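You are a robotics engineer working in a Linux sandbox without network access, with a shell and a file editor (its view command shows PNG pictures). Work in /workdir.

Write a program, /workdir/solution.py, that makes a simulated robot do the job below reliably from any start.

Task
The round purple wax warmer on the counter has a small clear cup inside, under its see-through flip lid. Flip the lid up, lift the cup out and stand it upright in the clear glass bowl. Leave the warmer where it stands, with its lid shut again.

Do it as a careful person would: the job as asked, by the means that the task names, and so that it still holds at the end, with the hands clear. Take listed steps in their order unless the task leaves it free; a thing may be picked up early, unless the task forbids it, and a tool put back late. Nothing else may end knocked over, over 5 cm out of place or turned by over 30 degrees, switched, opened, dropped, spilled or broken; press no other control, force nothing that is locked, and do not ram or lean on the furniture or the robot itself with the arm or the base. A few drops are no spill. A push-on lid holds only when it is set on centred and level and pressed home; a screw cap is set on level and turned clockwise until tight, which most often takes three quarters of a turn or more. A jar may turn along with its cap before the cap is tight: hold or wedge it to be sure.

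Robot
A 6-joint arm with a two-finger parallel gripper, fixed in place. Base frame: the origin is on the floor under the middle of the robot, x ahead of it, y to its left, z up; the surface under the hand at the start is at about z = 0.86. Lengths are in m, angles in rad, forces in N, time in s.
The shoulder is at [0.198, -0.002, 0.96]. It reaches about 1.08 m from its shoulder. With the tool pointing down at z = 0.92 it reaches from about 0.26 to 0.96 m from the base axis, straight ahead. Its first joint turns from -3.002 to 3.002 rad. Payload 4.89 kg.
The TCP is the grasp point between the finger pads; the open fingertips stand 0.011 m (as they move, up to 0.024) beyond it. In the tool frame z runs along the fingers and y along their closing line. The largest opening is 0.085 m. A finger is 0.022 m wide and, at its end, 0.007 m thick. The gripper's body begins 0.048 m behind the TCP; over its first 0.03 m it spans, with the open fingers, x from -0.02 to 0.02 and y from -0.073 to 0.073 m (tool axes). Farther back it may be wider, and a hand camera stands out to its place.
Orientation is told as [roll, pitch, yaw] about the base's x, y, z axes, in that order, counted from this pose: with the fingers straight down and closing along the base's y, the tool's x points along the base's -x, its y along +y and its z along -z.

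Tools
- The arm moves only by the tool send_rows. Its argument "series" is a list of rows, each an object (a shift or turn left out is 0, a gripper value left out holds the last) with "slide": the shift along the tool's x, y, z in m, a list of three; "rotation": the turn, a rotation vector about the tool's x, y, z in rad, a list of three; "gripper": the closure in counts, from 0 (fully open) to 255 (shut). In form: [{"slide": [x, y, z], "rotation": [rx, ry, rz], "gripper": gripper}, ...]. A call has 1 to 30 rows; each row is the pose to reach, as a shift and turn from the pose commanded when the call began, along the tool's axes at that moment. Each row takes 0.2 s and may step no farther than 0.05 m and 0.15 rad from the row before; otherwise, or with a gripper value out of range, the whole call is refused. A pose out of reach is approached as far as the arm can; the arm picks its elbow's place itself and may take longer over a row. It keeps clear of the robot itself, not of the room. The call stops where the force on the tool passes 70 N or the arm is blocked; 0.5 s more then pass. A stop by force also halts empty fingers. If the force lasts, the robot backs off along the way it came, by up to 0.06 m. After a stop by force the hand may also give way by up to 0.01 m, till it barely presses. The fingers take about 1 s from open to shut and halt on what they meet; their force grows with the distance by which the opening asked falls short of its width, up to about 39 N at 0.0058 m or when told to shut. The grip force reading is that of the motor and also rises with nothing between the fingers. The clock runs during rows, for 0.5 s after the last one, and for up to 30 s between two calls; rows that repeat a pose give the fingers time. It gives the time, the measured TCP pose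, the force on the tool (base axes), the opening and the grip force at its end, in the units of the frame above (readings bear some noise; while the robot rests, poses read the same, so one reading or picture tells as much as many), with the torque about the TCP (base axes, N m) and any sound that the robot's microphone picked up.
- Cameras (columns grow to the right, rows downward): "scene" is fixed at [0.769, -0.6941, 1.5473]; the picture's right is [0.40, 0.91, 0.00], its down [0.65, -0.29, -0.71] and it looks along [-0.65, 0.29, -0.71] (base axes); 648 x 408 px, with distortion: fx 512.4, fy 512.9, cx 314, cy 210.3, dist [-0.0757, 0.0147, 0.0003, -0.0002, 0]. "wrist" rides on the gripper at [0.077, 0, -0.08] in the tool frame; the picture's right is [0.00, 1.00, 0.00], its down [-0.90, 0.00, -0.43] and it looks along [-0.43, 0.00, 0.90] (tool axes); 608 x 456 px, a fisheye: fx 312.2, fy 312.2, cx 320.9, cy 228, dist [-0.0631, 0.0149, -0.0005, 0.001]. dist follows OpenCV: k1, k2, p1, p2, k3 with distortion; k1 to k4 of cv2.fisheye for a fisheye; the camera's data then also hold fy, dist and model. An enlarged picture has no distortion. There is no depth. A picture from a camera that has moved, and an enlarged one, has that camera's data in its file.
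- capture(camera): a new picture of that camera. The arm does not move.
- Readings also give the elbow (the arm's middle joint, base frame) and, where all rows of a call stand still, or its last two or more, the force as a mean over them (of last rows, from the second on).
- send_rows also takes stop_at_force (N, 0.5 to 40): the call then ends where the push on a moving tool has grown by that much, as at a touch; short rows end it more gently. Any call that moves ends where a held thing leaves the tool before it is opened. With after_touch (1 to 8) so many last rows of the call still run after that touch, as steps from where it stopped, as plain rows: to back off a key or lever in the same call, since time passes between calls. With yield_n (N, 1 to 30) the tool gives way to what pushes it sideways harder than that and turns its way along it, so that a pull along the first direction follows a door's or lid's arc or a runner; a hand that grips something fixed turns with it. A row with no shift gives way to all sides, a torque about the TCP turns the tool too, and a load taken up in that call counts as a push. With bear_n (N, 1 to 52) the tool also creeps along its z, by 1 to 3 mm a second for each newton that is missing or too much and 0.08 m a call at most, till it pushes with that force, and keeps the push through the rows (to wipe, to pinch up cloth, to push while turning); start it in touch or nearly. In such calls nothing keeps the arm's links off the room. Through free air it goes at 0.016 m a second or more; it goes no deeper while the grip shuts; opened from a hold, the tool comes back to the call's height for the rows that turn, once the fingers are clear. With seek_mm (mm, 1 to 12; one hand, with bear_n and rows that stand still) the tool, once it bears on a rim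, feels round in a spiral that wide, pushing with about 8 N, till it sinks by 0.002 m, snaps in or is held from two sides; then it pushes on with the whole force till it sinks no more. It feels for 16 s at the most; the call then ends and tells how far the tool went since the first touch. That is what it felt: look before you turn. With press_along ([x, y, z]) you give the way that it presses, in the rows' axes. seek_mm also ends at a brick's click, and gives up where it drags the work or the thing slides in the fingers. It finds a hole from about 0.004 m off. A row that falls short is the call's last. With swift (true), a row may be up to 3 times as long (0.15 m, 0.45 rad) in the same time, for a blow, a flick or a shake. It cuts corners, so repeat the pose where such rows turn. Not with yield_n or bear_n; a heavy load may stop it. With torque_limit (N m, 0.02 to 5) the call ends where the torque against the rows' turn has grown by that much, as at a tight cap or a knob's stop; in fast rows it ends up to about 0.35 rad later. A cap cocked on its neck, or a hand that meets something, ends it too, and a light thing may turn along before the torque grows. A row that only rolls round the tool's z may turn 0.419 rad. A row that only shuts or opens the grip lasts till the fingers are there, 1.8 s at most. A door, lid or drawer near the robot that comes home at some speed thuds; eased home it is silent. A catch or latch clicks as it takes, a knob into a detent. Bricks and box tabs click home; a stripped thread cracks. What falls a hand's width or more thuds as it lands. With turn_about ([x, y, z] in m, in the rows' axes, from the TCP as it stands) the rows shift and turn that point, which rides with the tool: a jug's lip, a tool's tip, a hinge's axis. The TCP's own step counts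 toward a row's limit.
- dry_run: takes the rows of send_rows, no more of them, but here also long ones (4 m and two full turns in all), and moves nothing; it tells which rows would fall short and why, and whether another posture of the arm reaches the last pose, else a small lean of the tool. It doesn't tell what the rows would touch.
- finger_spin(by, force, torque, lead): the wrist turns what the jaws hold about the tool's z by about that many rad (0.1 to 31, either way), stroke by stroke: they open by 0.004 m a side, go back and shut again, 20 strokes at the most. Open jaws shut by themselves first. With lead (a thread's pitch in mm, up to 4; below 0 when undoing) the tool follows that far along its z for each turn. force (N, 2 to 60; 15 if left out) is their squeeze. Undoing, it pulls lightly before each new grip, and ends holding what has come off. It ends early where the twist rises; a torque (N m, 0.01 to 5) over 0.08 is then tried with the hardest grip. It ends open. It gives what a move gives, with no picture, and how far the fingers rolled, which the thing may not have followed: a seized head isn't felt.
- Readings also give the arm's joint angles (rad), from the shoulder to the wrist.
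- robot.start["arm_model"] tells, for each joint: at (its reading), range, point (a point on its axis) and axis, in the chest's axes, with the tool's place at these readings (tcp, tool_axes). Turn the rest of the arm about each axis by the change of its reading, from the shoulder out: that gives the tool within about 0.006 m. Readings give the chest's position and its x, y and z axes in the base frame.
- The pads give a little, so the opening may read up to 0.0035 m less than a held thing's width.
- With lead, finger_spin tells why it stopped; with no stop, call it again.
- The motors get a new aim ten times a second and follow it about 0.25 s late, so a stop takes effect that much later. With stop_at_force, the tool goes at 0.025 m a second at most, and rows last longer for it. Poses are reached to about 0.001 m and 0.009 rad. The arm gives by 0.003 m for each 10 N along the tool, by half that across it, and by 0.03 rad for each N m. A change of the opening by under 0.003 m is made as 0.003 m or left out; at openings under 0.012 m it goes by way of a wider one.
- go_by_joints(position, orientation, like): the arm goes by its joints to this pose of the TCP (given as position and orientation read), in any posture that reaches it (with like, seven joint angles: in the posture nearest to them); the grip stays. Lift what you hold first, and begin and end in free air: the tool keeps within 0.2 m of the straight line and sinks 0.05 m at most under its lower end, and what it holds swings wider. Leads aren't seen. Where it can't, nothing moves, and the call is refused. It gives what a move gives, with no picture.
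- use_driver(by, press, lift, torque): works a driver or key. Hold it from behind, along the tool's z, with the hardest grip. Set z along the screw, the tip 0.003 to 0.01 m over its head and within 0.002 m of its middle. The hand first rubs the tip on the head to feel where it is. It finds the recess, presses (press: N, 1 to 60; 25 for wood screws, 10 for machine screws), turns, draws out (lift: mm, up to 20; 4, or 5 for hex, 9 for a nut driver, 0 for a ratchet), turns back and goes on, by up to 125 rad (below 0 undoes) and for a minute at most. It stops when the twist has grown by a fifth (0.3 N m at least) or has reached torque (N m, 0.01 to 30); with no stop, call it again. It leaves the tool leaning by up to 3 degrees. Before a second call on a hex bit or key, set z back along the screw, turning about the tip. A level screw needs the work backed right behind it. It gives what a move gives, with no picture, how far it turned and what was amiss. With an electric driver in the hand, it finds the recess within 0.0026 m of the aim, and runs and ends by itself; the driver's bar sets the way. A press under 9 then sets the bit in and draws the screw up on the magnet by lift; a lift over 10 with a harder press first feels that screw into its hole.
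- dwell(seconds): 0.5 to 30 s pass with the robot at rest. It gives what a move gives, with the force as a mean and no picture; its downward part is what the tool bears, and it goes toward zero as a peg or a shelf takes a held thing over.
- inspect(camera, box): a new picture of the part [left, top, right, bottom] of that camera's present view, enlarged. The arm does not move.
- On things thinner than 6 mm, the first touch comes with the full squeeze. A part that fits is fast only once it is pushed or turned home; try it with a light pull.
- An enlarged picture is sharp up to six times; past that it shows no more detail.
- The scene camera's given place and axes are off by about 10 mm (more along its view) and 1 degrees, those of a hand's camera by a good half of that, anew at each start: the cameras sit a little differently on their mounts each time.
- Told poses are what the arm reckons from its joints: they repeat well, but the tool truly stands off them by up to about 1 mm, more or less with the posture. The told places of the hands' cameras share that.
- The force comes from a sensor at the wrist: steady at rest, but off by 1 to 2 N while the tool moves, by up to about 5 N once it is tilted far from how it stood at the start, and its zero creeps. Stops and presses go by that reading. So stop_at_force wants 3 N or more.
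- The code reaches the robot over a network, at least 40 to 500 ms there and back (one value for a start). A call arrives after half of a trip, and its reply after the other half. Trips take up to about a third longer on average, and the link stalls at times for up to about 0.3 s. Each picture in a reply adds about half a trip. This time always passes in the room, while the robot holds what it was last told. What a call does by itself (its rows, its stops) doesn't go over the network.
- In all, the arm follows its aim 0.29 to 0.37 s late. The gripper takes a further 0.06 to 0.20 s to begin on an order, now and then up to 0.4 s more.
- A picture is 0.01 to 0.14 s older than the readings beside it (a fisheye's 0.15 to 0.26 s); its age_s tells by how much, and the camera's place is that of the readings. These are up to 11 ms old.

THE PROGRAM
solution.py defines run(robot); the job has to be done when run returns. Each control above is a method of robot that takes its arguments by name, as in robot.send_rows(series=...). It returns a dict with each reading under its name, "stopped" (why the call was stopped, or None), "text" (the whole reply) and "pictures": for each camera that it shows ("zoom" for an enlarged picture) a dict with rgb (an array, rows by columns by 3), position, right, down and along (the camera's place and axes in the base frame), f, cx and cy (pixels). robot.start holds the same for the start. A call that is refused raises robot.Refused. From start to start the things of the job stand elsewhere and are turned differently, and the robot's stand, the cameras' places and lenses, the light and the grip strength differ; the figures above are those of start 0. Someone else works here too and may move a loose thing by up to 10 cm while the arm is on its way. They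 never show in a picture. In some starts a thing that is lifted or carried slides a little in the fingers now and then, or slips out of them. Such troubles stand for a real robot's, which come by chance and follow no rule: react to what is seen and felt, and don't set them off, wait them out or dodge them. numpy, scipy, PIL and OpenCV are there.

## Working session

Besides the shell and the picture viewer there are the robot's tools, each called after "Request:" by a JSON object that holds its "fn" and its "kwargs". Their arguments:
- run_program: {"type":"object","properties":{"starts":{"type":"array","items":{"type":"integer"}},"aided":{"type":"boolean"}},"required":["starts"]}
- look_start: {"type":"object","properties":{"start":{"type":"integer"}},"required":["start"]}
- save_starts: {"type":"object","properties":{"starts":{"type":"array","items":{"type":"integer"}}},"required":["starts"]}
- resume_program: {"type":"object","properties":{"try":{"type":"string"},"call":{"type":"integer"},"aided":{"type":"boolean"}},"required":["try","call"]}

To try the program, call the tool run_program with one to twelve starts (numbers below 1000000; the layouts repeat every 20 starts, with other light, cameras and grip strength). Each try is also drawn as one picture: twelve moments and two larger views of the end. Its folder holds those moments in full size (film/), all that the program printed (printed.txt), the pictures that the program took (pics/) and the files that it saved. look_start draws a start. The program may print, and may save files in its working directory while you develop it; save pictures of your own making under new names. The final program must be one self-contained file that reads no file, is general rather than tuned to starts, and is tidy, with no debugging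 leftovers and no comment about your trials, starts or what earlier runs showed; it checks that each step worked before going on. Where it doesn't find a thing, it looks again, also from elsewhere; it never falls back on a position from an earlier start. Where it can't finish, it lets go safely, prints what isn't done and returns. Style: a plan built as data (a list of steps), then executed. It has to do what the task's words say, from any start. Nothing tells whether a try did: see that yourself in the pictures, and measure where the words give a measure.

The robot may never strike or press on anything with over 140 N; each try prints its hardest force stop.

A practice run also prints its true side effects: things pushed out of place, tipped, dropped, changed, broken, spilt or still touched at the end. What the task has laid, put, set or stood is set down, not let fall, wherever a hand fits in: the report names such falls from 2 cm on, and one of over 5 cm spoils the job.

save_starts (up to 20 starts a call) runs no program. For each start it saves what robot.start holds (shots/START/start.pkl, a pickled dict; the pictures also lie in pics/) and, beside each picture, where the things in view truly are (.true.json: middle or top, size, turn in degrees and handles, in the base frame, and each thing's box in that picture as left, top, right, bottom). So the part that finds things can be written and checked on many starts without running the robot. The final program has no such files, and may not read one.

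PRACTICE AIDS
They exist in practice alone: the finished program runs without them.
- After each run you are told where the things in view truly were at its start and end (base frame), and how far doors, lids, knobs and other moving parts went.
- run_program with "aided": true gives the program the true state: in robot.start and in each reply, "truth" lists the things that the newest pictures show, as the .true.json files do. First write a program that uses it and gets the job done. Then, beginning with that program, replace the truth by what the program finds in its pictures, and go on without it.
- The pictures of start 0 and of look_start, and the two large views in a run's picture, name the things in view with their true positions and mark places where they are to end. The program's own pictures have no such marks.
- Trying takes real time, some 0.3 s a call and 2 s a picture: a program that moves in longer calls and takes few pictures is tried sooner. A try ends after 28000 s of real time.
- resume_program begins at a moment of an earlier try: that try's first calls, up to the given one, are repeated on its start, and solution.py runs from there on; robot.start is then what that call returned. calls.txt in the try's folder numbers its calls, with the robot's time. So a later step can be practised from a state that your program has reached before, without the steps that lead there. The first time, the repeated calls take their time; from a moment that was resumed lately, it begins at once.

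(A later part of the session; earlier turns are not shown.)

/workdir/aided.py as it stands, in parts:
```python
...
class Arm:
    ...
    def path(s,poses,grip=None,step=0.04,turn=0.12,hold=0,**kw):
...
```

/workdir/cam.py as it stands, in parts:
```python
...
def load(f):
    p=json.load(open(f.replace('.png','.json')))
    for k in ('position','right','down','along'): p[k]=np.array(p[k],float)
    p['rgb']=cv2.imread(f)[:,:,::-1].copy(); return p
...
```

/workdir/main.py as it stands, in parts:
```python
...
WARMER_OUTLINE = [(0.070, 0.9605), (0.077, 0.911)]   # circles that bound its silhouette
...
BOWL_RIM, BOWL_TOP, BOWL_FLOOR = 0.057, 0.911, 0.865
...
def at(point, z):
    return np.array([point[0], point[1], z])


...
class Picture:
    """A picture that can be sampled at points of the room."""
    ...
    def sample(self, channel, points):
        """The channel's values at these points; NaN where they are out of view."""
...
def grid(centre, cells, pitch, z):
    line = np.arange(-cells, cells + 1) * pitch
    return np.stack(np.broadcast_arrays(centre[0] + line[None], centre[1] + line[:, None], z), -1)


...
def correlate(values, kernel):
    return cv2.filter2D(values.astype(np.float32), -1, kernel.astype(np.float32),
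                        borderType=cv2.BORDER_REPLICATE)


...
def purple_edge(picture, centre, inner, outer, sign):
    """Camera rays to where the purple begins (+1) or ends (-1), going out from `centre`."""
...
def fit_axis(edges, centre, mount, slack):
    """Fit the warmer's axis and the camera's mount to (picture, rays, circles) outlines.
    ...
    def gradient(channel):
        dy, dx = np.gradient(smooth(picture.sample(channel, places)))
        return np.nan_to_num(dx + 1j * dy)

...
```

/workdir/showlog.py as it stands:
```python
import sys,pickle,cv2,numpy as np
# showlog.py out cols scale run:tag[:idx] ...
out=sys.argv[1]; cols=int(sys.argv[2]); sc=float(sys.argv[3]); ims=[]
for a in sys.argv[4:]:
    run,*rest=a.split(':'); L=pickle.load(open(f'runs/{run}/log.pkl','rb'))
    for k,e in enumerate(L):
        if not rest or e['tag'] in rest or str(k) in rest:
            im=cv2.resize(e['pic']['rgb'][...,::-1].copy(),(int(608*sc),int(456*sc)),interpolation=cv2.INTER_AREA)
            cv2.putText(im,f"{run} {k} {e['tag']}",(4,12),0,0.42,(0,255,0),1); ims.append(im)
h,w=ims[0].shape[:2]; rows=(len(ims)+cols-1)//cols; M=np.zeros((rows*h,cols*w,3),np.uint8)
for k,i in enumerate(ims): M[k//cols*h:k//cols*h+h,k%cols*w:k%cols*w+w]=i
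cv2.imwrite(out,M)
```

Request:
{"fn": "run_program", "kwargs": {"starts": [9,11,12,13,14,15,16,17,18,19], "aided": true}}

```text
start 9: the program ran to its end; ended at 94 s after 46 calls; force stops 0; side effects: none; picture: runs/013_start9/film.png
truly, at the start (base frame, m): dose cup middle [0.42, -0.72, 0.934], turned 0.0 degrees; glass blending bowl middle [0.204, -0.578, 0.885], turned -107.0 degrees; wax warmer lid middle [0.42, -0.719, 0.973], turned to -0.0 degrees (shut 0.0, open 105.0); hair dryer middle [-0.308, -0.65, 0.978], turned 180.0 degrees; nail polish bottle middle [-0.154, -0.976, 1.218], turned -179.0 degrees; nail polish bottle middle [-0.301, -0.961, 1.218], turned -175.0 degrees; nail polish cap middle [-0.154, -0.976, 1.253], turned -179.0 degrees; hair dryer cord middle [-0.293, -0.835, 0.874]; brush drying rack middle [-0.06, -0.65, 0.932], turned 180.0 degrees; hair dryer stand middle [-0.32, -0.65, 0.897], turned 180.0 degrees; nail polish bottle middle [-0.001, -0.972, 1.218], turned 179.0 degrees; nail polish cap middle [-0.001, -0.972, 1.253], turned 179.0 degrees; hair dryer plug middle [-0.52, -0.911, 1.03], turned -180.0 degrees; powder brush middle [-0.22, -0.48, 0.867], turned -90.0 degrees; makeup sponge middle [-0.09, -0.47, 0.882]; foundation brush middle [-0.22, -0.44, 0.866], turned -90.0 degrees
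truly, at the end (base frame, m): dose cup middle [0.206, -0.578, 0.885], turned -4.0 degrees; glass blending bowl middle [0.204, -0.578, 0.885], turned -107.0 degrees; wax warmer lid middle [0.42, -0.719, 0.973], turned to -0.0 degrees (shut 0.0, open 105.0); wax warmer plug middle [0.41, -0.911, 1.03], turned -180.0 degrees; towel warmer plug middle [0.48, -0.911, 1.03], turned -180.0 degrees; facial steamer plug middle [0.34, -0.911, 1.03], turned -180.0 degrees; wax warmer middle [0.42, -0.714, 0.912], turned -180.0 degrees; bath oil jar middle [0.455, -0.955, 1.238], turned 177.0 degrees; wax warmer dial middle [0.42, -0.619, 0.888], turned to 0.0 degrees (shut 0.0, open 140.0); wax warmer cord middle [0.413, -0.872, 0.906]; bath oil jar middle [0.277, -0.981, 1.238], turned 174.0 degrees; bath oil jar lid middle [0.277, -0.981, 1.273], turned 174.0 degrees; wax puck middle [0.403, -0.545, 0.871], turned -173.0 degrees; wax puck middle [0.454, -0.537, 0.871], turned -173.0 degrees; towel warmer cord middle [0.531, -0.875, 0.894]; facial steamer middle [0.185, -0.74, 0.977], turned -180.0 degrees
truly, parts that move: wax warmer lid turns from 0 (shut) to 105 (open) degrees: -0 at the start, -0 to 102.2 on the way, -0 at the end; wax warmer dial turns from 0 (shut) to 140 (open) degrees: 0 at the start, 0 to 0 on the way, 0 at the end; facial steamer switch turns from 0 (shut) to 44 (open) degrees: -0 at the start, -0 to -0 on the way, -0 at the end; top left counter drawer slides from 0 (shut) to 359 (open) mm: 0 at the start, 0 to 0 on the way, 0 at the end
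Done.
t 93.6 warmer [ 0.4187 -0.7213] facing 90

start 11: the program ran to its end; ended at 94 s after 46 calls; force stops 0; side effects: none; picture: runs/013_start11/film.png
truly, at the start (base frame, m): dose cup middle [0.42, -0.72, 0.934], turned 0.0 degrees; glass blending bowl middle [0.234, -0.457, 0.885], turned -65.0 degrees; wax warmer lid middle [0.42, -0.719, 0.973], turned to -0.0 degrees (shut 0.0, open 105.0); hair dryer middle [-0.308, -0.65, 0.978], turned 180.0 degrees; nail polish bottle middle [-0.154, -0.976, 1.218], turned -179.0 degrees; nail polish bottle middle [-0.301, -0.961, 1.218], turned -175.0 degrees; hair dryer cord middle [-0.293, -0.835, 0.874]; nail polish cap middle [-0.154, -0.976, 1.253], turned -179.0 degrees; nail polish cap middle [-0.301, -0.961, 1.253], turned -175.0 degrees; brush drying rack middle [-0.06, -0.65, 0.932], turned 180.0 degrees; hair dryer stand middle [-0.32, -0.65, 0.897], turned 180.0 degrees; nail polish bottle middle [-0.001, -0.972, 1.218], turned 179.0 degrees; nail polish cap middle [-0.001, -0.972, 1.253], turned 179.0 degrees; hair dryer plug middle [-0.52, -0.911, 1.03], turned -180.0 degrees; powder brush middle [-0.22, -0.48, 0.867], turned -90.0 degrees; makeup sponge middle [-0.09, -0.47, 0.882]
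truly, at the end (base frame, m): dose cup middle [0.235, -0.457, 0.885], turned 0.0 degrees; glass blending bowl middle [0.234, -0.457, 0.885], turned -65.0 degrees; wax warmer lid middle [0.42, -0.719, 0.973], turned to -0.0 degrees (shut 0.0, open 105.0); wax warmer plug middle [0.41, -0.911, 1.03], turned -180.0 degrees; towel warmer plug middle [0.48, -0.911, 1.03], turned -180.0 degrees; facial steamer plug middle [0.34, -0.911, 1.03], turned -180.0 degrees; wax warmer middle [0.42, -0.714, 0.912], turned -180.0 degrees; bath oil jar middle [0.455, -0.955, 1.238], turned 177.0 degrees; bath oil jar lid middle [0.455, -0.955, 1.273], turned 177.0 degrees; wax warmer dial middle [0.42, -0.619, 0.888], turned to 0.0 degrees (shut 0.0, open 140.0); wax warmer cord middle [0.413, -0.872, 0.906]; bath oil jar middle [0.277, -0.981, 1.238], turned 174.0 degrees; bath oil jar lid middle [0.277, -0.981, 1.273], turned 174.0 degrees; wax puck middle [0.403, -0.545, 0.871], turned -173.0 degrees; towel warmer cord middle [0.531, -0.875, 0.894]; wax puck middle [0.454, -0.537, 0.871], turned -173.0 degrees
truly, parts that move: wax warmer lid turns from 0 (shut) to 105 (open) degrees: -0 at the start, -0 to 101.9 on the way, -0 at the end; wax warmer dial turns from 0 (shut) to 140 (open) degrees: 0 at the start, 0 to 0 on the way, 0 at the end; facial steamer switch turns from 0 (shut) to 44 (open) degrees: -0 at the start, -0 to -0 on the way, -0 at the end; top left counter drawer slides from 0 (shut) to 359 (open) mm: 0 at the start, 0 to 0 on the way, 0 at the end
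Could not shut the lid: the lid does not cover the well
t 93.6 warmer [ 0.4206 -0.7193] facing 90

start 12: the program ran to its end; ended at 103 s after 45 calls; force stops 0; side effects: none; picture: runs/013_start12/film.png
truly, at the start (base frame, m): dose cup middle [0.42, -0.72, 0.934], turned 0.0 degrees; glass blending bowl middle [0.261, -0.449, 0.885], turned -36.0 degrees; wax warmer lid middle [0.42, -0.719, 0.973], turned to -0.0 degrees (shut 0.0, open 105.0); wax puck middle [0.419, -0.498, 0.871], turned -173.0 degrees; tumbler middle [0.08, -0.49, 0.908], turned 180.0 degrees; wax puck dish middle [0.425, -0.52, 0.867], turned -173.0 degrees; wax puck middle [0.403, -0.545, 0.871], turned -173.0 degrees; wax puck middle [0.454, -0.537, 0.871], turned -173.0 degrees; wax warmer dial middle [0.42, -0.619, 0.888], turned to 0.0 degrees (shut 0.0, open 140.0); facial steamer switch middle [0.19, -0.661, 0.886], turned to -0.0 degrees (shut 0.0, open 44.0); makeup sponge middle [-0.04, -0.47, 0.882]; wax warmer middle [0.42, -0.714, 0.912], turned -180.0 degrees; makeup sponge middle [-0.09, -0.47, 0.882]; facial steamer middle [0.185, -0.74, 0.977], turned -180.0 degrees
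truly, at the end (base frame, m): dose cup middle [0.262, -0.448, 0.885], turned 0.0 degrees; glass blending bowl middle [0.261, -0.449, 0.885], turned -36.0 degrees; wax warmer lid middle [0.42, -0.719, 0.973], turned to -0.0 degrees (shut 0.0, open 105.0); wax warmer plug middle [0.41, -0.911, 1.03], turned -180.0 degrees; towel warmer plug middle [0.48, -0.911, 1.03], turned -180.0 degrees; facial steamer plug middle [0.34, -0.911, 1.03], turned -180.0 degrees; wax warmer middle [0.42, -0.714, 0.912], turned -180.0 degrees; wax warmer dial middle [0.42, -0.619, 0.888], turned to 0.0 degrees (shut 0.0, open 140.0); wax warmer cord middle [0.413, -0.872, 0.906]; bath oil jar middle [0.277, -0.981, 1.238], turned 174.0 degrees; wax puck middle [0.403, -0.545, 0.871], turned -173.0 degrees; wax puck middle [0.454, -0.537, 0.871], turned -173.0 degrees; towel warmer cord middle [0.531, -0.875, 0.894]; facial steamer middle [0.185, -0.74, 0.977], turned -180.0 degrees; wax puck dish middle [0.425, -0.52, 0.867], turned -173.0 degrees; facial steamer cord middle [0.281, -0.874, 0.887]
truly, parts that move: wax warmer lid turns from 0 (shut) to 105 (open) degrees: -0 at the start, -0 to 102 on the way, -0 at the end; wax warmer dial turns from 0 (shut) to 140 (open) degrees: 0 at the start, 0 to 0 on the way, 0 at the end; facial steamer switch turns from 0 (shut) to 44 (open) degrees: -0 at the start, -0 to -0 on the way, -0 at the end; towel warmer door turns from 0 (shut) to 110 (open) degrees: 0 at the start, 0 to 0 on the way, 0 at the end; top left counter drawer slides from 0 (shut) to 359 (open) mm: 0 at the start, 0 to 0 on the way, 0 at the end
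Done.
t 101.8 warmer [ 0.4206 -0.7205] facing 90

start 13: the program ran to its end; ended at 87 s after 45 calls; force stops 0; side effects: none; picture: runs/013_start13/film.png
truly, at the start (base frame, m): dose cup middle [0.37, -0.67, 0.934], turned 0.0 degrees; glass blending bowl middle [0.177, -0.475, 0.885], turned -76.0 degrees; wax warmer lid middle [0.37, -0.669, 0.973], turned to -0.0 degrees (shut 0.0, open 105.0); wax puck middle [0.369, -0.448, 0.871], turned -173.0 degrees; wax puck dish middle [0.375, -0.47, 0.867], turned -173.0 degrees; wax puck middle [0.404, -0.487, 0.871], turned -173.0 degrees; wax puck middle [0.353, -0.495, 0.871], turned -173.0 degrees; towel warmer door middle [0.709, -0.518, 1.019], turned to 0.0 degrees (shut 0.0, open 110.0); wax warmer dial middle [0.37, -0.569, 0.888], turned to 0.0 degrees (shut 0.0, open 140.0)
truly, at the end (base frame, m): dose cup middle [0.177, -0.475, 0.885], turned 0.0 degrees; glass blending bowl middle [0.177, -0.475, 0.885], turned -76.0 degrees; wax warmer lid middle [0.37, -0.669, 0.973], turned to -0.0 degrees (shut 0.0, open 105.0); wax warmer plug middle [0.36, -0.861, 1.03], turned -180.0 degrees; towel warmer plug middle [0.43, -0.861, 1.03], turned -180.0 degrees; facial steamer plug middle [0.29, -0.861, 1.03], turned -180.0 degrees; wax warmer middle [0.37, -0.664, 0.912], turned -180.0 degrees; wax warmer dial middle [0.37, -0.569, 0.888], turned to 0.0 degrees (shut 0.0, open 140.0); wax warmer cord middle [0.363, -0.822, 0.906]; wax puck middle [0.353, -0.495, 0.871], turned -173.0 degrees; towel warmer cord middle [0.481, -0.825, 0.894]; wax puck middle [0.404, -0.487, 0.871], turned -173.0 degrees; facial steamer cord middle [0.231, -0.824, 0.887]; facial steamer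 middle [0.135, -0.69, 0.977], turned -180.0 degrees; wax puck dish middle [0.375, -0.47, 0.867], turned -173.0 degrees; wax puck middle [0.369, -0.448, 0.871], turned -173.0 degrees
truly, parts that move: wax warmer lid turns from 0 (shut) to 105 (open) degrees: -0 at the start, -0 to 101.3 on the way, -0 at the end; towel warmer door turns from 0 (shut) to 110 (open) degrees: 0 at the start, 0 to 0 on the way, 0 at the end; wax warmer dial turns from 0 (shut) to 140 (open) degrees: 0 at the start, 0 to 0 on the way, 0 at the end; facial steamer switch turns from 0 (shut) to 44 (open) degrees: -0 at the start, -0 to -0 on the way, -0 at the end; top left counter drawer slides from 0 (shut) to 359 (open) mm: 0 at the start, 0 to 0 on the way, 0 at the end
Done.
t 86.5 warmer [ 0.3699 -0.6686] facing 90

start 14: the program ran to its end; ended at 91 s after 45 calls; force stops 0; side effects: none; picture: runs/013_start14/film.png
truly, at the start (base frame, m): dose cup middle [0.37, -0.77, 0.934], turned 0.0 degrees; glass blending bowl middle [0.161, -0.574, 0.885], turned 163.0 degrees; wax warmer lid middle [0.37, -0.769, 0.973], turned to -0.0 degrees (shut 0.0, open 105.0); wax puck middle [0.369, -0.548, 0.871], turned -173.0 degrees; wax puck dish middle [0.375, -0.57, 0.867], turned -173.0 degrees; wax puck middle [0.353, -0.595, 0.871], turned -173.0 degrees; wax puck middle [0.404, -0.587, 0.871], turned -173.0 degrees; wax warmer dial middle [0.37, -0.669, 0.888], turned to 0.0 degrees (shut 0.0, open 140.0); tumbler middle [0.03, -0.54, 0.908], turned 180.0 degrees; wax warmer middle [0.37, -0.764, 0.912], turned -180.0 degrees; facial steamer switch middle [0.14, -0.711, 0.886], turned to -0.0 degrees (shut 0.0, open 44.0); towel warmer door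 middle [0.709, -0.618, 1.019], turned to 0.0 degrees (shut 0.0, open 110.0)
truly, at the end (base frame, m): dose cup middle [0.161, -0.574, 0.885], turned 1.0 degrees; glass blending bowl middle [0.161, -0.574, 0.885], turned 163.0 degrees; wax warmer lid middle [0.37, -0.769, 0.973], turned to -0.0 degrees (shut 0.0, open 105.0); wax warmer plug middle [0.36, -0.961, 1.03], turned -180.0 degrees; towel warmer plug middle [0.43, -0.961, 1.03], turned -180.0 degrees; facial steamer plug middle [0.29, -0.961, 1.03], turned -180.0 degrees; wax warmer middle [0.37, -0.764, 0.912], turned -180.0 degrees; bath oil jar middle [0.405, -1.005, 1.238], turned 177.0 degrees; wax warmer dial middle [0.37, -0.669, 0.888], turned to 0.0 degrees (shut 0.0, open 140.0); bath oil jar lid middle [0.405, -1.005, 1.273], turned 177.0 degrees; wax warmer cord middle [0.363, -0.922, 0.906]; bath oil jar middle [0.227, -1.031, 1.238], turned 174.0 degrees; wax puck middle [0.353, -0.595, 0.871], turned -173.0 degrees; wax puck middle [0.404, -0.587, 0.871], turned -173.0 degrees; bath oil jar lid middle [0.227, -1.031, 1.273], turned 174.0 degrees; towel warmer cord middle [0.481, -0.925, 0.894]
truly, parts that move: wax warmer lid turns from 0 (shut) to 105 (open) degrees: -0 at the start, -0 to 102.6 on the way, -0 at the end; wax warmer dial turns from 0 (shut) to 140 (open) degrees: 0 at the start, 0 to 0 on the way, 0 at the end; facial steamer switch turns from 0 (shut) to 44 (open) degrees: -0 at the start, -0 to -0 on the way, -0 at the end; towel warmer door turns from 0 (shut) to 110 (open) degrees: 0 at the start, 0 to 0 on the way, 0 at the end; top left counter drawer slides from 0 (shut) to 359 (open) mm: 0 at the start, 0 to 0 on the way, 0 at the end
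Done.
t 90.1 warmer [ 0.3696 -0.7713] facing 90

start 15: the program ran to its end; ended at 88 s after 45 calls; force stops 0; side effects: none; picture: runs/013_start15/film.png
truly, at the start (base frame, m): dose cup middle [0.42, -0.72, 0.934], turned 0.0 degrees; glass blending bowl middle [0.198, -0.44, 0.885], turned -91.0 degrees; wax warmer lid middle [0.42, -0.719, 0.973], turned to -0.0 degrees (shut 0.0, open 105.0); tumbler middle [0.08, -0.49, 0.908], turned 180.0 degrees; wax puck middle [0.419, -0.498, 0.871], turned -173.0 degrees; wax puck middle [0.403, -0.545, 0.871], turned -173.0 degrees; wax puck dish middle [0.425, -0.52, 0.867], turned -173.0 degrees; wax puck middle [0.454, -0.537, 0.871], turned -173.0 degrees; wax warmer dial middle [0.42, -0.619, 0.888], turned to 0.0 degrees (shut 0.0, open 140.0); facial steamer switch middle [0.19, -0.661, 0.886], turned to -0.0 degrees (shut 0.0, open 44.0); makeup sponge middle [-0.04, -0.47, 0.882]; makeup sponge middle [-0.09, -0.47, 0.882]
truly, at the end (base frame, m): dose cup middle [0.199, -0.439, 0.885], turned 0.0 degrees; glass blending bowl middle [0.198, -0.44, 0.885], turned -91.0 degrees; wax warmer lid middle [0.42, -0.719, 0.973], turned to -0.0 degrees (shut 0.0, open 105.0); wax warmer plug middle [0.41, -0.911, 1.03], turned -180.0 degrees; towel warmer plug middle [0.48, -0.911, 1.03], turned -180.0 degrees; facial steamer plug middle [0.34, -0.911, 1.03], turned -180.0 degrees; wax warmer middle [0.42, -0.714, 0.912], turned -180.0 degrees; wax warmer dial middle [0.42, -0.619, 0.888], turned to 0.0 degrees (shut 0.0, open 140.0); wax warmer cord middle [0.413, -0.872, 0.906]; wax puck middle [0.403, -0.545, 0.871], turned -173.0 degrees; wax puck middle [0.454, -0.537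, 0.871], turned -173.0 degrees; towel warmer cord middle [0.531, -0.875, 0.894]; facial steamer middle [0.185, -0.74, 0.977], turned -180.0 degrees; wax puck dish middle [0.425, -0.52, 0.867], turned -173.0 degrees; facial steamer cord middle [0.281, -0.874, 0.887]; wax puck middle [0.419, -0.498, 0.871], turned -173.0 degrees
truly, parts that move: wax warmer lid turns from 0 (shut) to 105 (open) degrees: -0 at the start, -0 to 102.6 on the way, -0 at the end; wax warmer dial turns from 0 (shut) to 140 (open) degrees: 0 at the start, 0 to 0 on the way, 0 at the end; facial steamer switch turns from 0 (shut) to 44 (open) degrees: -0 at the start, -0 to -0 on the way, -0 at the end
  42 shut_lid heard: thud
Could not shut the lid: the lid does not cover the well
t 87.3 warmer [ 0.4205 -0.7206] facing 90

start 16: the program ran to its end; ended at 84 s after 45 calls; force stops 0; side effects: none; picture: runs/013_start16/film.png
truly, at the start (base frame, m): dose cup middle [0.37, -0.67, 0.934], turned 0.0 degrees; glass blending bowl middle [0.141, -0.468, 0.885], turned -176.0 degrees; wax warmer lid middle [0.37, -0.669, 0.973], turned to -0.0 degrees (shut 0.0, open 105.0); wax puck middle [0.353, -0.495, 0.871], turned -173.0 degrees; wax puck middle [0.369, -0.448, 0.871], turned -173.0 degrees; wax warmer dial middle [0.37, -0.569, 0.888], turned to 0.0 degrees (shut 0.0, open 140.0); wax puck dish middle [0.375, -0.47, 0.867], turned -173.0 degrees; wax puck middle [0.404, -0.487, 0.871], turned -173.0 degrees; wax warmer middle [0.37, -0.664, 0.912], turned -180.0 degrees; facial steamer switch middle [0.14, -0.611, 0.886], turned to -0.0 degrees (shut 0.0, open 44.0); tumbler middle [0.03, -0.44, 0.908], turned 180.0 degrees; facial steamer middle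 [0.135, -0.69, 0.977], turned -180.0 degrees; facial steamer plug middle [0.29, -0.861, 1.03], turned -180.0 degrees; wax warmer plug middle [0.36, -0.861, 1.03], turned -180.0 degrees; wax warmer cord middle [0.363, -0.822, 0.906]; towel warmer plug middle [0.43, -0.861, 1.03], turned -180.0 degrees
truly, at the end (base frame, m): dose cup middle [0.14, -0.466, 0.885], turned 1.0 degrees; glass blending bowl middle [0.141, -0.468, 0.885], turned -175.0 degrees; wax warmer lid middle [0.37, -0.669, 0.973], turned to -0.0 degrees (shut 0.0, open 105.0); wax warmer plug middle [0.36, -0.861, 1.03], turned -180.0 degrees; towel warmer plug middle [0.43, -0.861, 1.03], turned -180.0 degrees; facial steamer plug middle [0.29, -0.861, 1.03], turned -180.0 degrees; wax warmer middle [0.37, -0.664, 0.912], turned -180.0 degrees; wax warmer dial middle [0.37, -0.569, 0.888], turned to 0.0 degrees (shut 0.0, open 140.0); wax warmer cord middle [0.363, -0.822, 0.906]; bath oil jar middle [0.227, -0.931, 1.238], turned 174.0 degrees; bath oil jar lid middle [0.227, -0.931, 1.273], turned 174.0 degrees; towel warmer cord middle [0.481, -0.825, 0.894]; wax puck middle [0.353, -0.495, 0.871], turned -173.0 degrees; wax puck middle [0.404, -0.487, 0.871], turned -173.0 degrees; facial steamer cord middle [0.231, -0.824, 0.887]; facial steamer middle [0.135, -0.69, 0.977], turned -180.0 degrees
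truly, parts that move: wax warmer lid turns from 0 (shut) to 105 (open) degrees: -0 at the start, -0 to 101.9 on the way, -0 at the end; wax warmer dial turns from 0 (shut) to 140 (open) degrees: 0 at the start, 0 to 0 on the way, 0 at the end; facial steamer switch turns from 0 (shut) to 44 (open) degrees: -0 at the start, -0 to -0 on the way, -0 at the end; top left counter drawer slides from 0 (shut) to 359 (open) mm: 0 at the start, 0 to 0 on the way, 0 at the end
Done.
t 83.9 warmer [ 0.3685 -0.6695] facing 90

start 17: the program ran to its end; ended at 83 s after 45 calls; force stops 0; side effects: none; picture: runs/013_start17/film.png
truly, at the start (base frame, m): dose cup middle [0.47, -0.72, 0.934], turned 0.0 degrees; glass blending bowl middle [0.249, -0.569, 0.885], turned -1.0 degrees; wax warmer lid middle [0.47, -0.719, 0.973], turned to -0.0 degrees (shut 0.0, open 105.0); tumbler middle [0.13, -0.49, 0.908], turned 180.0 degrees; brush drying rack middle [-0.01, -0.65, 0.932], turned 180.0 degrees; makeup sponge middle [0.01, -0.47, 0.882]; makeup sponge middle [-0.04, -0.47, 0.882]; powder brush middle [-0.17, -0.48, 0.867], turned -90.0 degrees; foundation brush middle [-0.17, -0.44, 0.866], turned -90.0 degrees; hair dryer middle [-0.258, -0.65, 0.978], turned 180.0 degrees; facial steamer switch middle [0.24, -0.661, 0.886], turned to -0.0 degrees (shut 0.0, open 44.0); facial steamer middle [0.235, -0.74, 0.977], turned -180.0 degrees; hair dryer stand middle [-0.27, -0.65, 0.897], turned 180.0 degrees; nail polish bottle middle [0.049, -0.972, 1.218], turned 179.0 degrees
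truly, at the end (base frame, m): dose cup middle [0.246, -0.568, 0.885], turned 5.0 degrees; glass blending bowl middle [0.249, -0.569, 0.885], turned -1.0 degrees; wax warmer lid middle [0.47, -0.719, 0.973], turned to -0.0 degrees (shut 0.0, open 105.0); wax warmer plug middle [0.46, -0.911, 1.03], turned -180.0 degrees; towel warmer plug middle [0.53, -0.911, 1.03], turned -180.0 degrees; facial steamer plug middle [0.39, -0.911, 1.03], turned -180.0 degrees; wax warmer middle [0.47, -0.714, 0.912], turned -180.0 degrees; bath oil jar middle [0.505, -0.955, 1.238], turned 177.0 degrees; wax warmer dial middle [0.47, -0.619, 0.888], turned to 0.0 degrees (shut 0.0, open 140.0); bath oil jar lid middle [0.505, -0.955, 1.273], turned 177.0 degrees; wax warmer cord middle [0.463, -0.872, 0.906]; bath oil jar middle [0.327, -0.981, 1.238], turned 174.0 degrees; wax puck middle [0.453, -0.545, 0.871], turned -173.0 degrees; wax puck middle [0.504, -0.537, 0.871], turned -173.0 degrees; bath oil jar lid middle [0.327, -0.981, 1.273], turned 174.0 degrees; towel warmer cord middle [0.581, -0.875, 0.894]
truly, parts that move: wax warmer lid turns from 0 (shut) to 105 (open) degrees: -0 at the start, -0 to 101.6 on the way, -0 at the end; facial steamer switch turns from 0 (shut) to 44 (open) degrees: -0 at the start, -0 to -0 on the way, -0 at the end; wax warmer dial turns from 0 (shut) to 140 (open) degrees: 0 at the start, 0 to 0 on the way, 0 at the end; top left counter drawer slides from 0 (shut) to 359 (open) mm: 0 at the start, 0 to 0 on the way, 0 at the end
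Done.
t 82.9 warmer [ 0.4685 -0.7198] facing 89

start 18: the program ran to its end; ended at 57 s after 31 calls; force stops 0; side effects: wax warmer lid was changed; dose cup is still touched; picture: runs/013_start18/film.png
truly, at the start (base frame, m): dose cup middle [0.42, -0.67, 0.934], turned 0.0 degrees; glass blending bowl middle [0.228, -0.398, 0.885], turned -128.0 degrees; wax warmer lid middle [0.42, -0.669, 0.973], turned to -0.0 degrees (shut 0.0, open 105.0); wax puck middle [0.419, -0.448, 0.871], turned -173.0 degrees; wax puck middle [0.454, -0.487, 0.871], turned -173.0 degrees; wax puck dish middle [0.425, -0.47, 0.867], turned -173.0 degrees; wax puck middle [0.403, -0.495, 0.871], turned -173.0 degrees; towel warmer door middle [0.759, -0.518, 1.019], turned to 0.0 degrees (shut 0.0, open 110.0); wax warmer dial middle [0.42, -0.569, 0.888], turned to 0.0 degrees (shut 0.0, open 140.0)
truly, at the end (base frame, m): dose cup middle [0.229, -0.397, 1.008], turned 11.0 degrees; glass blending bowl middle [0.228, -0.398, 0.885], turned -128.0 degrees; wax warmer lid middle [0.42, -0.756, 1.032], turned to 102.3 degrees (shut 0.0, open 105.0); tumbler middle [0.08, -0.44, 0.908], turned 180.0 degrees; wax puck middle [0.419, -0.448, 0.871], turned -173.0 degrees; wax puck middle [0.403, -0.495, 0.871], turned -173.0 degrees; facial steamer switch middle [0.19, -0.611, 0.886], turned to -0.0 degrees (shut 0.0, open 44.0); wax puck dish middle [0.425, -0.47, 0.867], turned -173.0 degrees; wax puck middle [0.454, -0.487, 0.871], turned -173.0 degrees; wax warmer dial middle [0.42, -0.569, 0.888], turned to 0.0 degrees (shut 0.0, open 140.0); makeup sponge middle [-0.04, -0.42, 0.882]; facial steamer middle [0.185, -0.69, 0.977], turned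 -180.0 degrees; makeup sponge middle [-0.09, -0.42, 0.882]; wax warmer middle [0.42, -0.664, 0.912], turned -180.0 degrees; brush drying rack middle [-0.06, -0.6, 0.932], turned 180.0 degrees
truly, parts that move: wax warmer lid turns from 0 (shut) to 105 (open) degrees: -0 at the start, -0 to 102.3 on the way, 102.3 at the end; towel warmer door turns from 0 (shut) to 110 (open) degrees: 0 at the start, 0 to 0 on the way, 0 at the end; wax warmer dial turns from 0 (shut) to 140 (open) degrees: 0 at the start, 0 to 0 on the way, 0 at the end; facial steamer switch turns from 0 (shut) to 44 (open) degrees: -0 at the start, -0 to -0 on the way, -0 at the end; top left counter drawer slides from 0 (shut) to 359 (open) mm: 0 at the start, 0 to 0 on the way, 0 at the end
Could not stand the cup in the bowl: the bowl is not where it was
t 56.6 warmer [ 0.4189 -0.6703] facing 90

start 19: the program ran to its end; ended at 82 s after 45 calls; force stops 0; side effects: none; picture: runs/013_start19/film.png
truly, at the start (base frame, m): dose cup middle [0.47, -0.67, 0.934], turned 0.0 degrees; glass blending bowl middle [0.26, -0.517, 0.885], turned -117.0 degrees; wax warmer lid middle [0.47, -0.669, 0.973], turned to -0.0 degrees (shut 0.0, open 105.0); wax puck middle [0.469, -0.448, 0.871], turned -173.0 degrees; wax puck dish middle [0.475, -0.47, 0.867], turned -173.0 degrees; wax puck middle [0.453, -0.495, 0.871], turned -173.0 degrees; wax puck middle [0.504, -0.487, 0.871], turned -173.0 degrees; wax warmer dial middle [0.47, -0.569, 0.888], turned to 0.0 degrees (shut 0.0, open 140.0); wax warmer middle [0.47, -0.664, 0.912], turned -180.0 degrees; tumbler middle [0.13, -0.44, 0.908], turned 180.0 degrees; facial steamer switch middle [0.24, -0.611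, 0.886], turned to -0.0 degrees (shut 0.0, open 44.0); towel warmer door middle [0.809, -0.518, 1.019], turned to 0.0 degrees (shut 0.0, open 110.0); top left counter drawer middle [0.577, -0.533, 0.713], slid to 0.0 (shut 0.0, open 0.359); facial steamer middle [0.235, -0.69, 0.977], turned -180.0 degrees
truly, at the end (base frame, m): dose cup middle [0.259, -0.517, 0.885], turned 4.0 degrees; glass blending bowl middle [0.26, -0.517, 0.885], turned -117.0 degrees; wax warmer lid middle [0.47, -0.669, 0.973], turned to -0.0 degrees (shut 0.0, open 105.0); wax warmer plug middle [0.46, -0.861, 1.03], turned -180.0 degrees; towel warmer plug middle [0.53, -0.861, 1.03], turned -180.0 degrees; facial steamer plug middle [0.39, -0.861, 1.03], turned -180.0 degrees; wax warmer middle [0.47, -0.664, 0.912], turned -180.0 degrees; wax warmer dial middle [0.47, -0.569, 0.888], turned to 0.0 degrees (shut 0.0, open 140.0); wax warmer cord middle [0.463, -0.822, 0.906]; towel warmer cord middle [0.581, -0.825, 0.894]; wax puck middle [0.453, -0.495, 0.871], turned -173.0 degrees; wax puck middle [0.504, -0.487, 0.871], turned -173.0 degrees; facial steamer cord middle [0.331, -0.824, 0.887]; facial steamer middle [0.235, -0.69, 0.977], turned -180.0 degrees; wax puck dish middle [0.475, -0.47, 0.867], turned -173.0 degrees; wax puck middle [0.469, -0.448, 0.871], turned -173.0 degrees
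truly, parts that move: wax warmer lid turns from 0 (shut) to 105 (open) degrees: -0 at the start, -0 to 101.8 on the way, -0 at the end; wax warmer dial turns from 0 (shut) to 140 (open) degrees: 0 at the start, 0 to 0 on the way, 0 at the end; facial steamer switch turns from 0 (shut) to 44 (open) degrees: -0 at the start, -0 to -0 on the way, -0 at the end; towel warmer door turns from 0 (shut) to 110 (open) degrees: 0 at the start, 0 to 0 on the way, 0 at the end; top left counter drawer slides from 0 (shut) to 359 (open) mm: 0 at the start, 0 to 0 on the way, 0 at the end
Could not shut the lid: the lid does not cover the well
t 81.7 warmer [ 0.469  -0.6696] facing 89
```

```bash
cd /workdir && python showlog.py m.png 3 1 013_start11:check_lid_open:check_lid_shut 013_start19:check_lid_open:check_lid_shut 013_start18:set_cup_down:find_bowl; tail -8 runs/013_start15/calls.txt | cut -c1-220
```

```text
38 67.9 s capture
39 72.1 s send_rows
40 73.8 s send_rows
41 80.0 s send_rows
42 83.8 s send_rows
43 84.8 s send_rows
44 87.3 s send_rows
45 87.5 s capture
```

View /workdir/m.png

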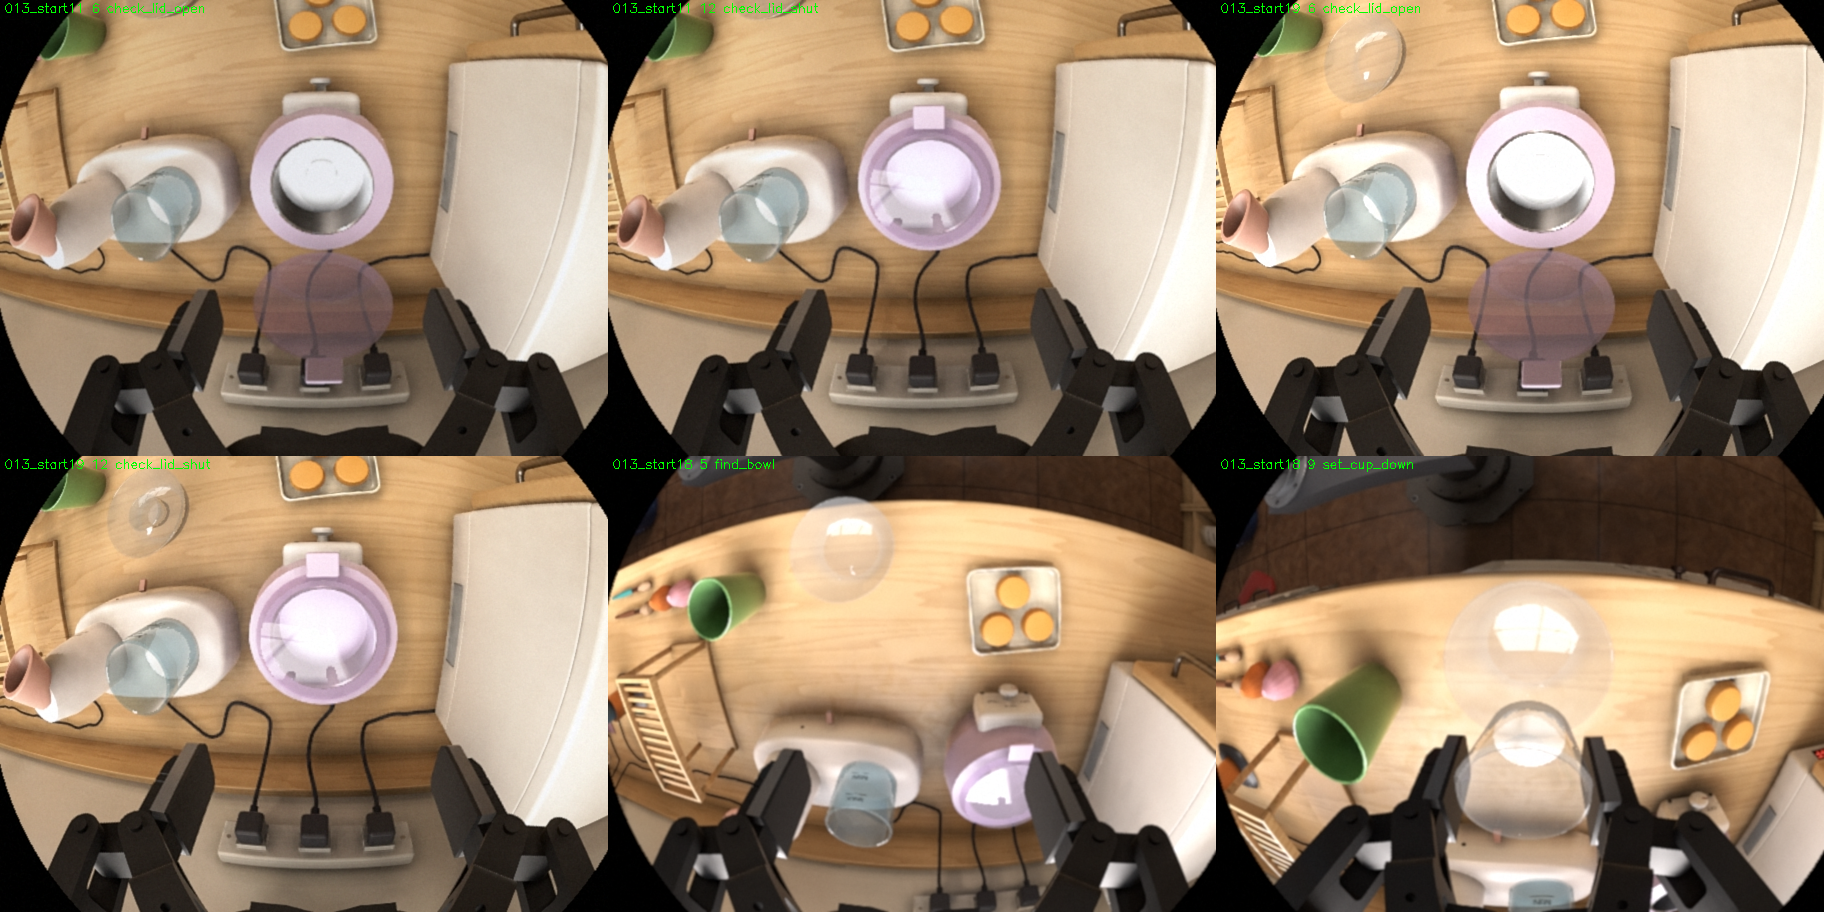

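```bash
cd /workdir && cat > ds.py <<'E'
import pickle,glob,os,numpy as np
from main import *
def tr(e,name):
    for t in e['truth'] or []:
        if t['name']==name: return t
def runs(pat='*'):
    for f in sorted(glob.glob(f'runs/{pat}/log.pkl')):
        d=os.path.dirname(f); L=pickle.load(open(f,'rb'))
        if os.path.exists(d+'/job.pkl'): J=pickle.load(open(d+'/job.pkl','rb'))
        elif len(L)>8:
            V=[e for e in L if e['tag']=='warmer']; C=at(tr(V[0],'dose cup')['centre'],0.955); E=[]
            for e in V:
                p=Picture(e['pic']); E.append((p,purple_edge(p,C,0.055,0.095,-1),WARMER_OUTLINE))
            c,m,_=fit_axis(E,C,np.zeros(6),0.004); J=dict(warmer=c,mount=m,facing=np.pi/2); pickle.dump(J,open(d+'/job.pkl','wb'))
        else: continue
        yield d[5:],L,J
E
cat > b1.py <<'E'
from ds import *
def maps(picture,near,reach,pitch,radius,z,floor,gap,sig):
    margin=int((radius+gap)/pitch)+4
    places=grid(near,round(reach/pitch)+margin,pitch,z); off=grid((0,0),margin,pitch,0)
    angle=np.arctan2(off[...,1],off[...,0]); r=np.linalg.norm(off,axis=-1)
    def ring(q):
        k=np.exp(-((r-q)/pitch)**2); return k/k.sum()
    K=ring(radius)-0.5*(ring(radius-gap)+ring(radius+gap)); I=slice(margin,-margin)
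    sm=lambda v,s=sig: cv2.GaussianBlur(v.astype(np.float32),(0,0),s)
    def grad(ch):
        dy,dx=np.gradient(sm(picture.sample(ch,places))); return np.nan_to_num(dx+1j*dy)
    al=lambda a,b,h,K:(correlate(a,K*np.cos(h*angle))+correlate(b,K*np.sin(h*angle)))[I,I]
    l,g=grad(picture.light),grad(picture.grey)
    u=-g/np.hypot(abs(g),floor)
    T=l*l+g*g; E=sm(abs(l)**2+abs(g)**2)+0.004**2
    return al(u.real,u.imag,1,K),al(sm(T.real)/E,sm(T.imag)/E,2,K),places[I,I]
import sys
cfg=[(0.008,0.004,0.8),(0.016,0.004,0.8),(0.008,0.006,0.8),(0.016,0.006,0.8),(0.03,0.005,0.8)]
R={}; names=[]
for n,L,J in runs():
    for e in L:
        if e['tag'] in('survey','bowl','bowl2','placed','find_bowl','set_cup_down','check_cup_in_bowl'):
            t=tr(e,'glass blending bowl')
            if not t: continue
            B=at(t['centre'],BOWL_TOP); p=Picture(e['pic'],J['mount']); names.append(n+e['tag'])
            for c in cfg:
                a,b,X=maps(p,B,0.25,0.0015,BOWL_RIM,BOWL_TOP,*c); d=np.linalg.norm(X-B,axis=-1)
                for k,s in (('grey',a),('tens',b),('both',(a+b)/2)):
                    R.setdefault((c,k),[]).append((s[d<0.006].max(),s[d>0.02].max()))
for k,v in R.items():
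    v=np.array(v); print(k,np.sort(v[:,0])[:5].round(2),np.sort(v[:,1])[-5:].round(2),'ratio',(v[:,0]/v[:,1]).min().round(2),names[(v[:,0]/v[:,1]).argmin()])
print(len(names))
E
time python b1.py
```

```text
((0.008, 0.004, 0.8), 'grey') [0.2  0.25 0.26 0.3  0.34] [0.55 0.59 0.73 0.77 0.77] ratio 0.35 009_start2bowl
((0.008, 0.004, 0.8), 'tens') [0.24 0.25 0.26 0.26 0.27] [0.19 0.19 0.2  0.21 0.22] ratio 1.27 009_start7survey
((0.008, 0.004, 0.8), 'both') [0.26 0.27 0.28 0.29 0.3 ] [0.35 0.4  0.43 0.46 0.48] ratio 0.69 009_start2bowl
((0.016, 0.004, 0.8), 'grey') [0.2  0.22 0.24 0.32 0.34] [0.49 0.52 0.66 0.73 0.74] ratio 0.36 009_start2bowl
((0.016, 0.004, 0.8), 'tens') [0.24 0.25 0.26 0.26 0.27] [0.19 0.19 0.2  0.21 0.22] ratio 1.27 009_start7survey
((0.016, 0.004, 0.8), 'both') [0.26 0.27 0.29 0.3  0.31] [0.32 0.37 0.4  0.44 0.47] ratio 0.73 009_start2bowl
((0.008, 0.006, 0.8), 'grey') [0.19 0.29 0.3  0.43 0.5 ] [0.84 0.94 1.13 1.18 1.32] ratio 0.25 009_start2bowl
((0.008, 0.006, 0.8), 'tens') [0.43 0.46 0.47 0.47 0.48] [0.3  0.3  0.3  0.31 0.34] ratio 1.61 009_start7survey
((0.008, 0.006, 0.8), 'both') [0.38 0.4  0.41 0.43 0.5 ] [0.54 0.57 0.68 0.72 0.8 ] ratio 0.61 009_start2bowl
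((0.016, 0.006, 0.8), 'grey') [0.23 0.27 0.28 0.43 0.46] [0.72 0.83 1.   1.08 1.2 ] ratio 0.27 009_start2bowl
((0.016, 0.006, 0.8), 'tens') [0.43 0.46 0.47 0.47 0.48] [0.3  0.3  0.3  0.31 0.34] ratio 1.61 009_start7survey
((0.016, 0.006, 0.8), 'both') [0.39 0.41 0.44 0.45 0.5 ] [0.49 0.51 0.61 0.67 0.74] ratio 0.72 009_start2bowl
((0.03, 0.005, 0.8), 'grey') [0.23 0.26 0.27 0.35 0.38] [0.53 0.58 0.72 0.83 0.87] ratio 0.36 009_start2bowl
((0.03, 0.005, 0.8), 'tens') [0.35 0.35 0.37 0.38 0.38] [0.25 0.25 0.26 0.27 0.29] ratio 1.41 009_start7survey
((0.03, 0.005, 0.8), 'both') [0.32 0.35 0.38 0.4  0.41] [0.34 0.4  0.46 0.52 0.56] ratio 0.84 009_start2bowl
82
real	0m34.239s
user	0m33.740s
sys	0m1.124s
```

```bash
cd /workdir && cat > b2.py <<'E'
from ds import *
def maps(picture,near,reach,pitch,radius,z,floor,gap,sig,wg):
    margin=int((radius+gap)/pitch)+4
    places=grid(near,round(reach/pitch)+margin,pitch,z); off=grid((0,0),margin,pitch,0)
    angle=np.arctan2(off[...,1],off[...,0]); r=np.linalg.norm(off,axis=-1)
    def ring(q):
        k=np.exp(-((r-q)/pitch)**2); return k/k.sum()
    K=ring(radius)-0.5*(ring(radius-gap)+ring(radius+gap)); I=slice(margin,-margin)
    sm=lambda v,s=0.8: cv2.GaussianBlur(v.astype(np.float32),(0,0),s)
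    def grad(ch):
        dy,dx=np.gradient(sm(picture.sample(ch,places))); return np.nan_to_num(dx+1j*dy)
    al=lambda z,h,K:(correlate(z.real,K*np.cos(h*angle))+correlate(z.imag,K*np.sin(h*angle)))[I,I]
    l,g=grad(picture.light),wg*grad(picture.grey)
    T=l*l+g*g; E=sm(abs(l)**2+abs(g)**2,sig)+floor**2; z=(sm(T.real,sig)+1j*sm(T.imag,sig))/E
    o={}
    for nm,KK in (('hat',K),('half',(K+ring(radius))/2)):
        a2,a4,a6=al(z,2,KK),al(z**2,4,KK),al(z**3,6,KK)
        o[nm+'2']=a2; o[nm+'24']=(a2+a4)/2; o[nm+'246']=(a2+a4+a6)/3
    return o,places[I,I]
cfg=[(0.004,0.006,0.8,1),(0.004,0.008,0.8,1),(0.002,0.006,0.8,1),(0.004,0.008,1.3,1),(0.003,0.007,0.8,0.6)]
R={}; names=[]
for n,L,J in runs():
    for e in L:
        if e['tag'] in('survey','bowl','bowl2','placed','find_bowl','set_cup_down','check_cup_in_bowl'):
            t=tr(e,'glass blending bowl')
            if not t: continue
            B=at(t['centre'],BOWL_TOP); p=Picture(e['pic'],J['mount']); names.append(n+e['tag'])
            for c in cfg:
                o,X=maps(p,B,0.25,0.0015,BOWL_RIM,BOWL_TOP,*c); d=np.linalg.norm(X-B,axis=-1)
                for k,s in o.items(): R.setdefault((c,k),[]).append((s[d<0.006].max(),s[d>0.02].max()))
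for k,v in R.items():
    v=np.array(v); print(k,np.sort(v[:,0])[:3].round(2),np.sort(v[:,1])[-3:].round(2),'sep %.2f'%(v[:,0].min()/v[:,1].max()),'ratio',(v[:,0]/v[:,1]).min().round(2),names[v[:,0].argmin()])
E
time python b2.py
```

```text
((0.004, 0.006, 0.8, 1), 'hat2') [0.43 0.46 0.47] [0.3  0.31 0.34] sep 1.26 ratio 1.61 013_start18set_cup_down
((0.004, 0.006, 0.8, 1), 'hat24') [0.37 0.45 0.47] [0.31 0.31 0.32] sep 1.18 ratio 1.83 013_start18set_cup_down
((0.004, 0.006, 0.8, 1), 'hat246') [0.38 0.44 0.45] [0.33 0.33 0.34] sep 1.11 ratio 1.77 013_start18set_cup_down
((0.004, 0.006, 0.8, 1), 'half2') [0.49 0.53 0.55] [0.51 0.52 0.54] sep 0.90 ratio 1.1 013_start18set_cup_down
((0.004, 0.006, 0.8, 1), 'half24') [0.46 0.5  0.51] [0.49 0.49 0.51] sep 0.91 ratio 1.25 013_start18set_cup_down
((0.004, 0.006, 0.8, 1), 'half246') [0.43 0.49 0.49] [0.46 0.47 0.48] sep 0.90 ratio 1.34 013_start18set_cup_down
((0.004, 0.008, 0.8, 1), 'hat2') [0.48 0.48 0.51] [0.42 0.42 0.43] sep 1.12 ratio 1.48 013_start18set_cup_down
((0.004, 0.008, 0.8, 1), 'hat24') [0.41 0.45 0.49] [0.37 0.37 0.39] sep 1.05 ratio 1.5 013_start18set_cup_down
((0.004, 0.008, 0.8, 1), 'hat246') [0.4  0.45 0.46] [0.34 0.41 0.41] sep 0.98 ratio 1.57 013_start18set_cup_down
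((0.004, 0.008, 0.8, 1), 'half2') [0.51 0.53 0.58] [0.55 0.55 0.55] sep 0.92 ratio 1.03 013_start18set_cup_down
((0.004, 0.008, 0.8, 1), 'half24') [0.48 0.5  0.52] [0.5  0.52 0.55] sep 0.87 ratio 1.21 013_start18set_cup_down
((0.004, 0.008, 0.8, 1), 'half246') [0.44 0.5  0.5 ] [0.47 0.5  0.52] sep 0.85 ratio 1.29 013_start18set_cup_down
((0.002, 0.006, 0.8, 1), 'hat2') [0.43 0.44 0.45] [0.31 0.32 0.34] sep 1.28 ratio 1.57 013_start18set_cup_down
((0.002, 0.006, 0.8, 1), 'hat24') [0.37 0.45 0.47] [0.3  0.31 0.32] sep 1.18 ratio 1.75 013_start18set_cup_down
((0.002, 0.006, 0.8, 1), 'hat246') [0.37 0.44 0.45] [0.33 0.33 0.34] sep 1.10 ratio 1.78 013_start18set_cup_down
((0.002, 0.006, 0.8, 1), 'half2') [0.49 0.53 0.56] [0.52 0.52 0.54] sep 0.91 ratio 1.09 013_start18set_cup_down
((0.002, 0.006, 0.8, 1), 'half24') [0.46 0.5  0.52] [0.49 0.5  0.51] sep 0.91 ratio 1.22 013_start18set_cup_down
((0.002, 0.006, 0.8, 1), 'half246') [0.43 0.49 0.5 ] [0.46 0.47 0.49] sep 0.89 ratio 1.34 013_start18set_cup_down
((0.004, 0.008, 1.3, 1), 'hat2') [0.4  0.41 0.45] [0.35 0.36 0.38] sep 1.04 ratio 1.35 013_start18set_cup_down
((0.004, 0.008, 1.3, 1), 'hat24') [0.36 0.38 0.42] [0.31 0.32 0.35] sep 1.02 ratio 1.52 013_start18set_cup_down
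((0.004, 0.008, 1.3, 1), 'hat246') [0.35 0.39 0.41] [0.29 0.34 0.37] sep 0.95 ratio 1.58 013_start18set_cup_down
((0.004, 0.008, 1.3, 1), 'half2') [0.45 0.48 0.51] [0.52 0.52 0.52] sep 0.86 ratio 0.93 013_start18set_cup_down
((0.004, 0.008, 1.3, 1), 'half24') [0.44 0.45 0.46] [0.46 0.47 0.51] sep 0.86 ratio 1.13 013_start18set_cup_down
((0.004, 0.008, 1.3, 1), 'half246') [0.4  0.46 0.46] [0.43 0.45 0.48] sep 0.83 ratio 1.2 013_start18set_cup_down
((0.003, 0.007, 0.8, 0.6), 'hat2') [0.46 0.47 0.47] [0.36 0.37 0.37] sep 1.24 ratio 1.51 013_start19find_bowl
((0.003, 0.007, 0.8, 0.6), 'hat24') [0.41 0.42 0.43] [0.31 0.31 0.35] sep 1.17 ratio 1.62 013_start18set_cup_down
((0.003, 0.007, 0.8, 0.6), 'hat246') [0.38 0.39 0.41] [0.29 0.35 0.37] sep 1.04 ratio 1.62 009_start6bowl2
((0.003, 0.007, 0.8, 0.6), 'half2') [0.5  0.51 0.52] [0.52 0.52 0.52] sep 0.97 ratio 1.1 013_start15set_cup_down
((0.003, 0.007, 0.8, 0.6), 'half24') [0.44 0.46 0.48] [0.45 0.47 0.52] sep 0.86 ratio 1.31 009_start6bowl2
((0.003, 0.007, 0.8, 0.6), 'half246') [0.41 0.44 0.45] [0.42 0.45 0.49] sep 0.84 ratio 1.31 009_start6bowl2
real	1m11.715s
user	1m10.239s
sys	0m2.067s
```

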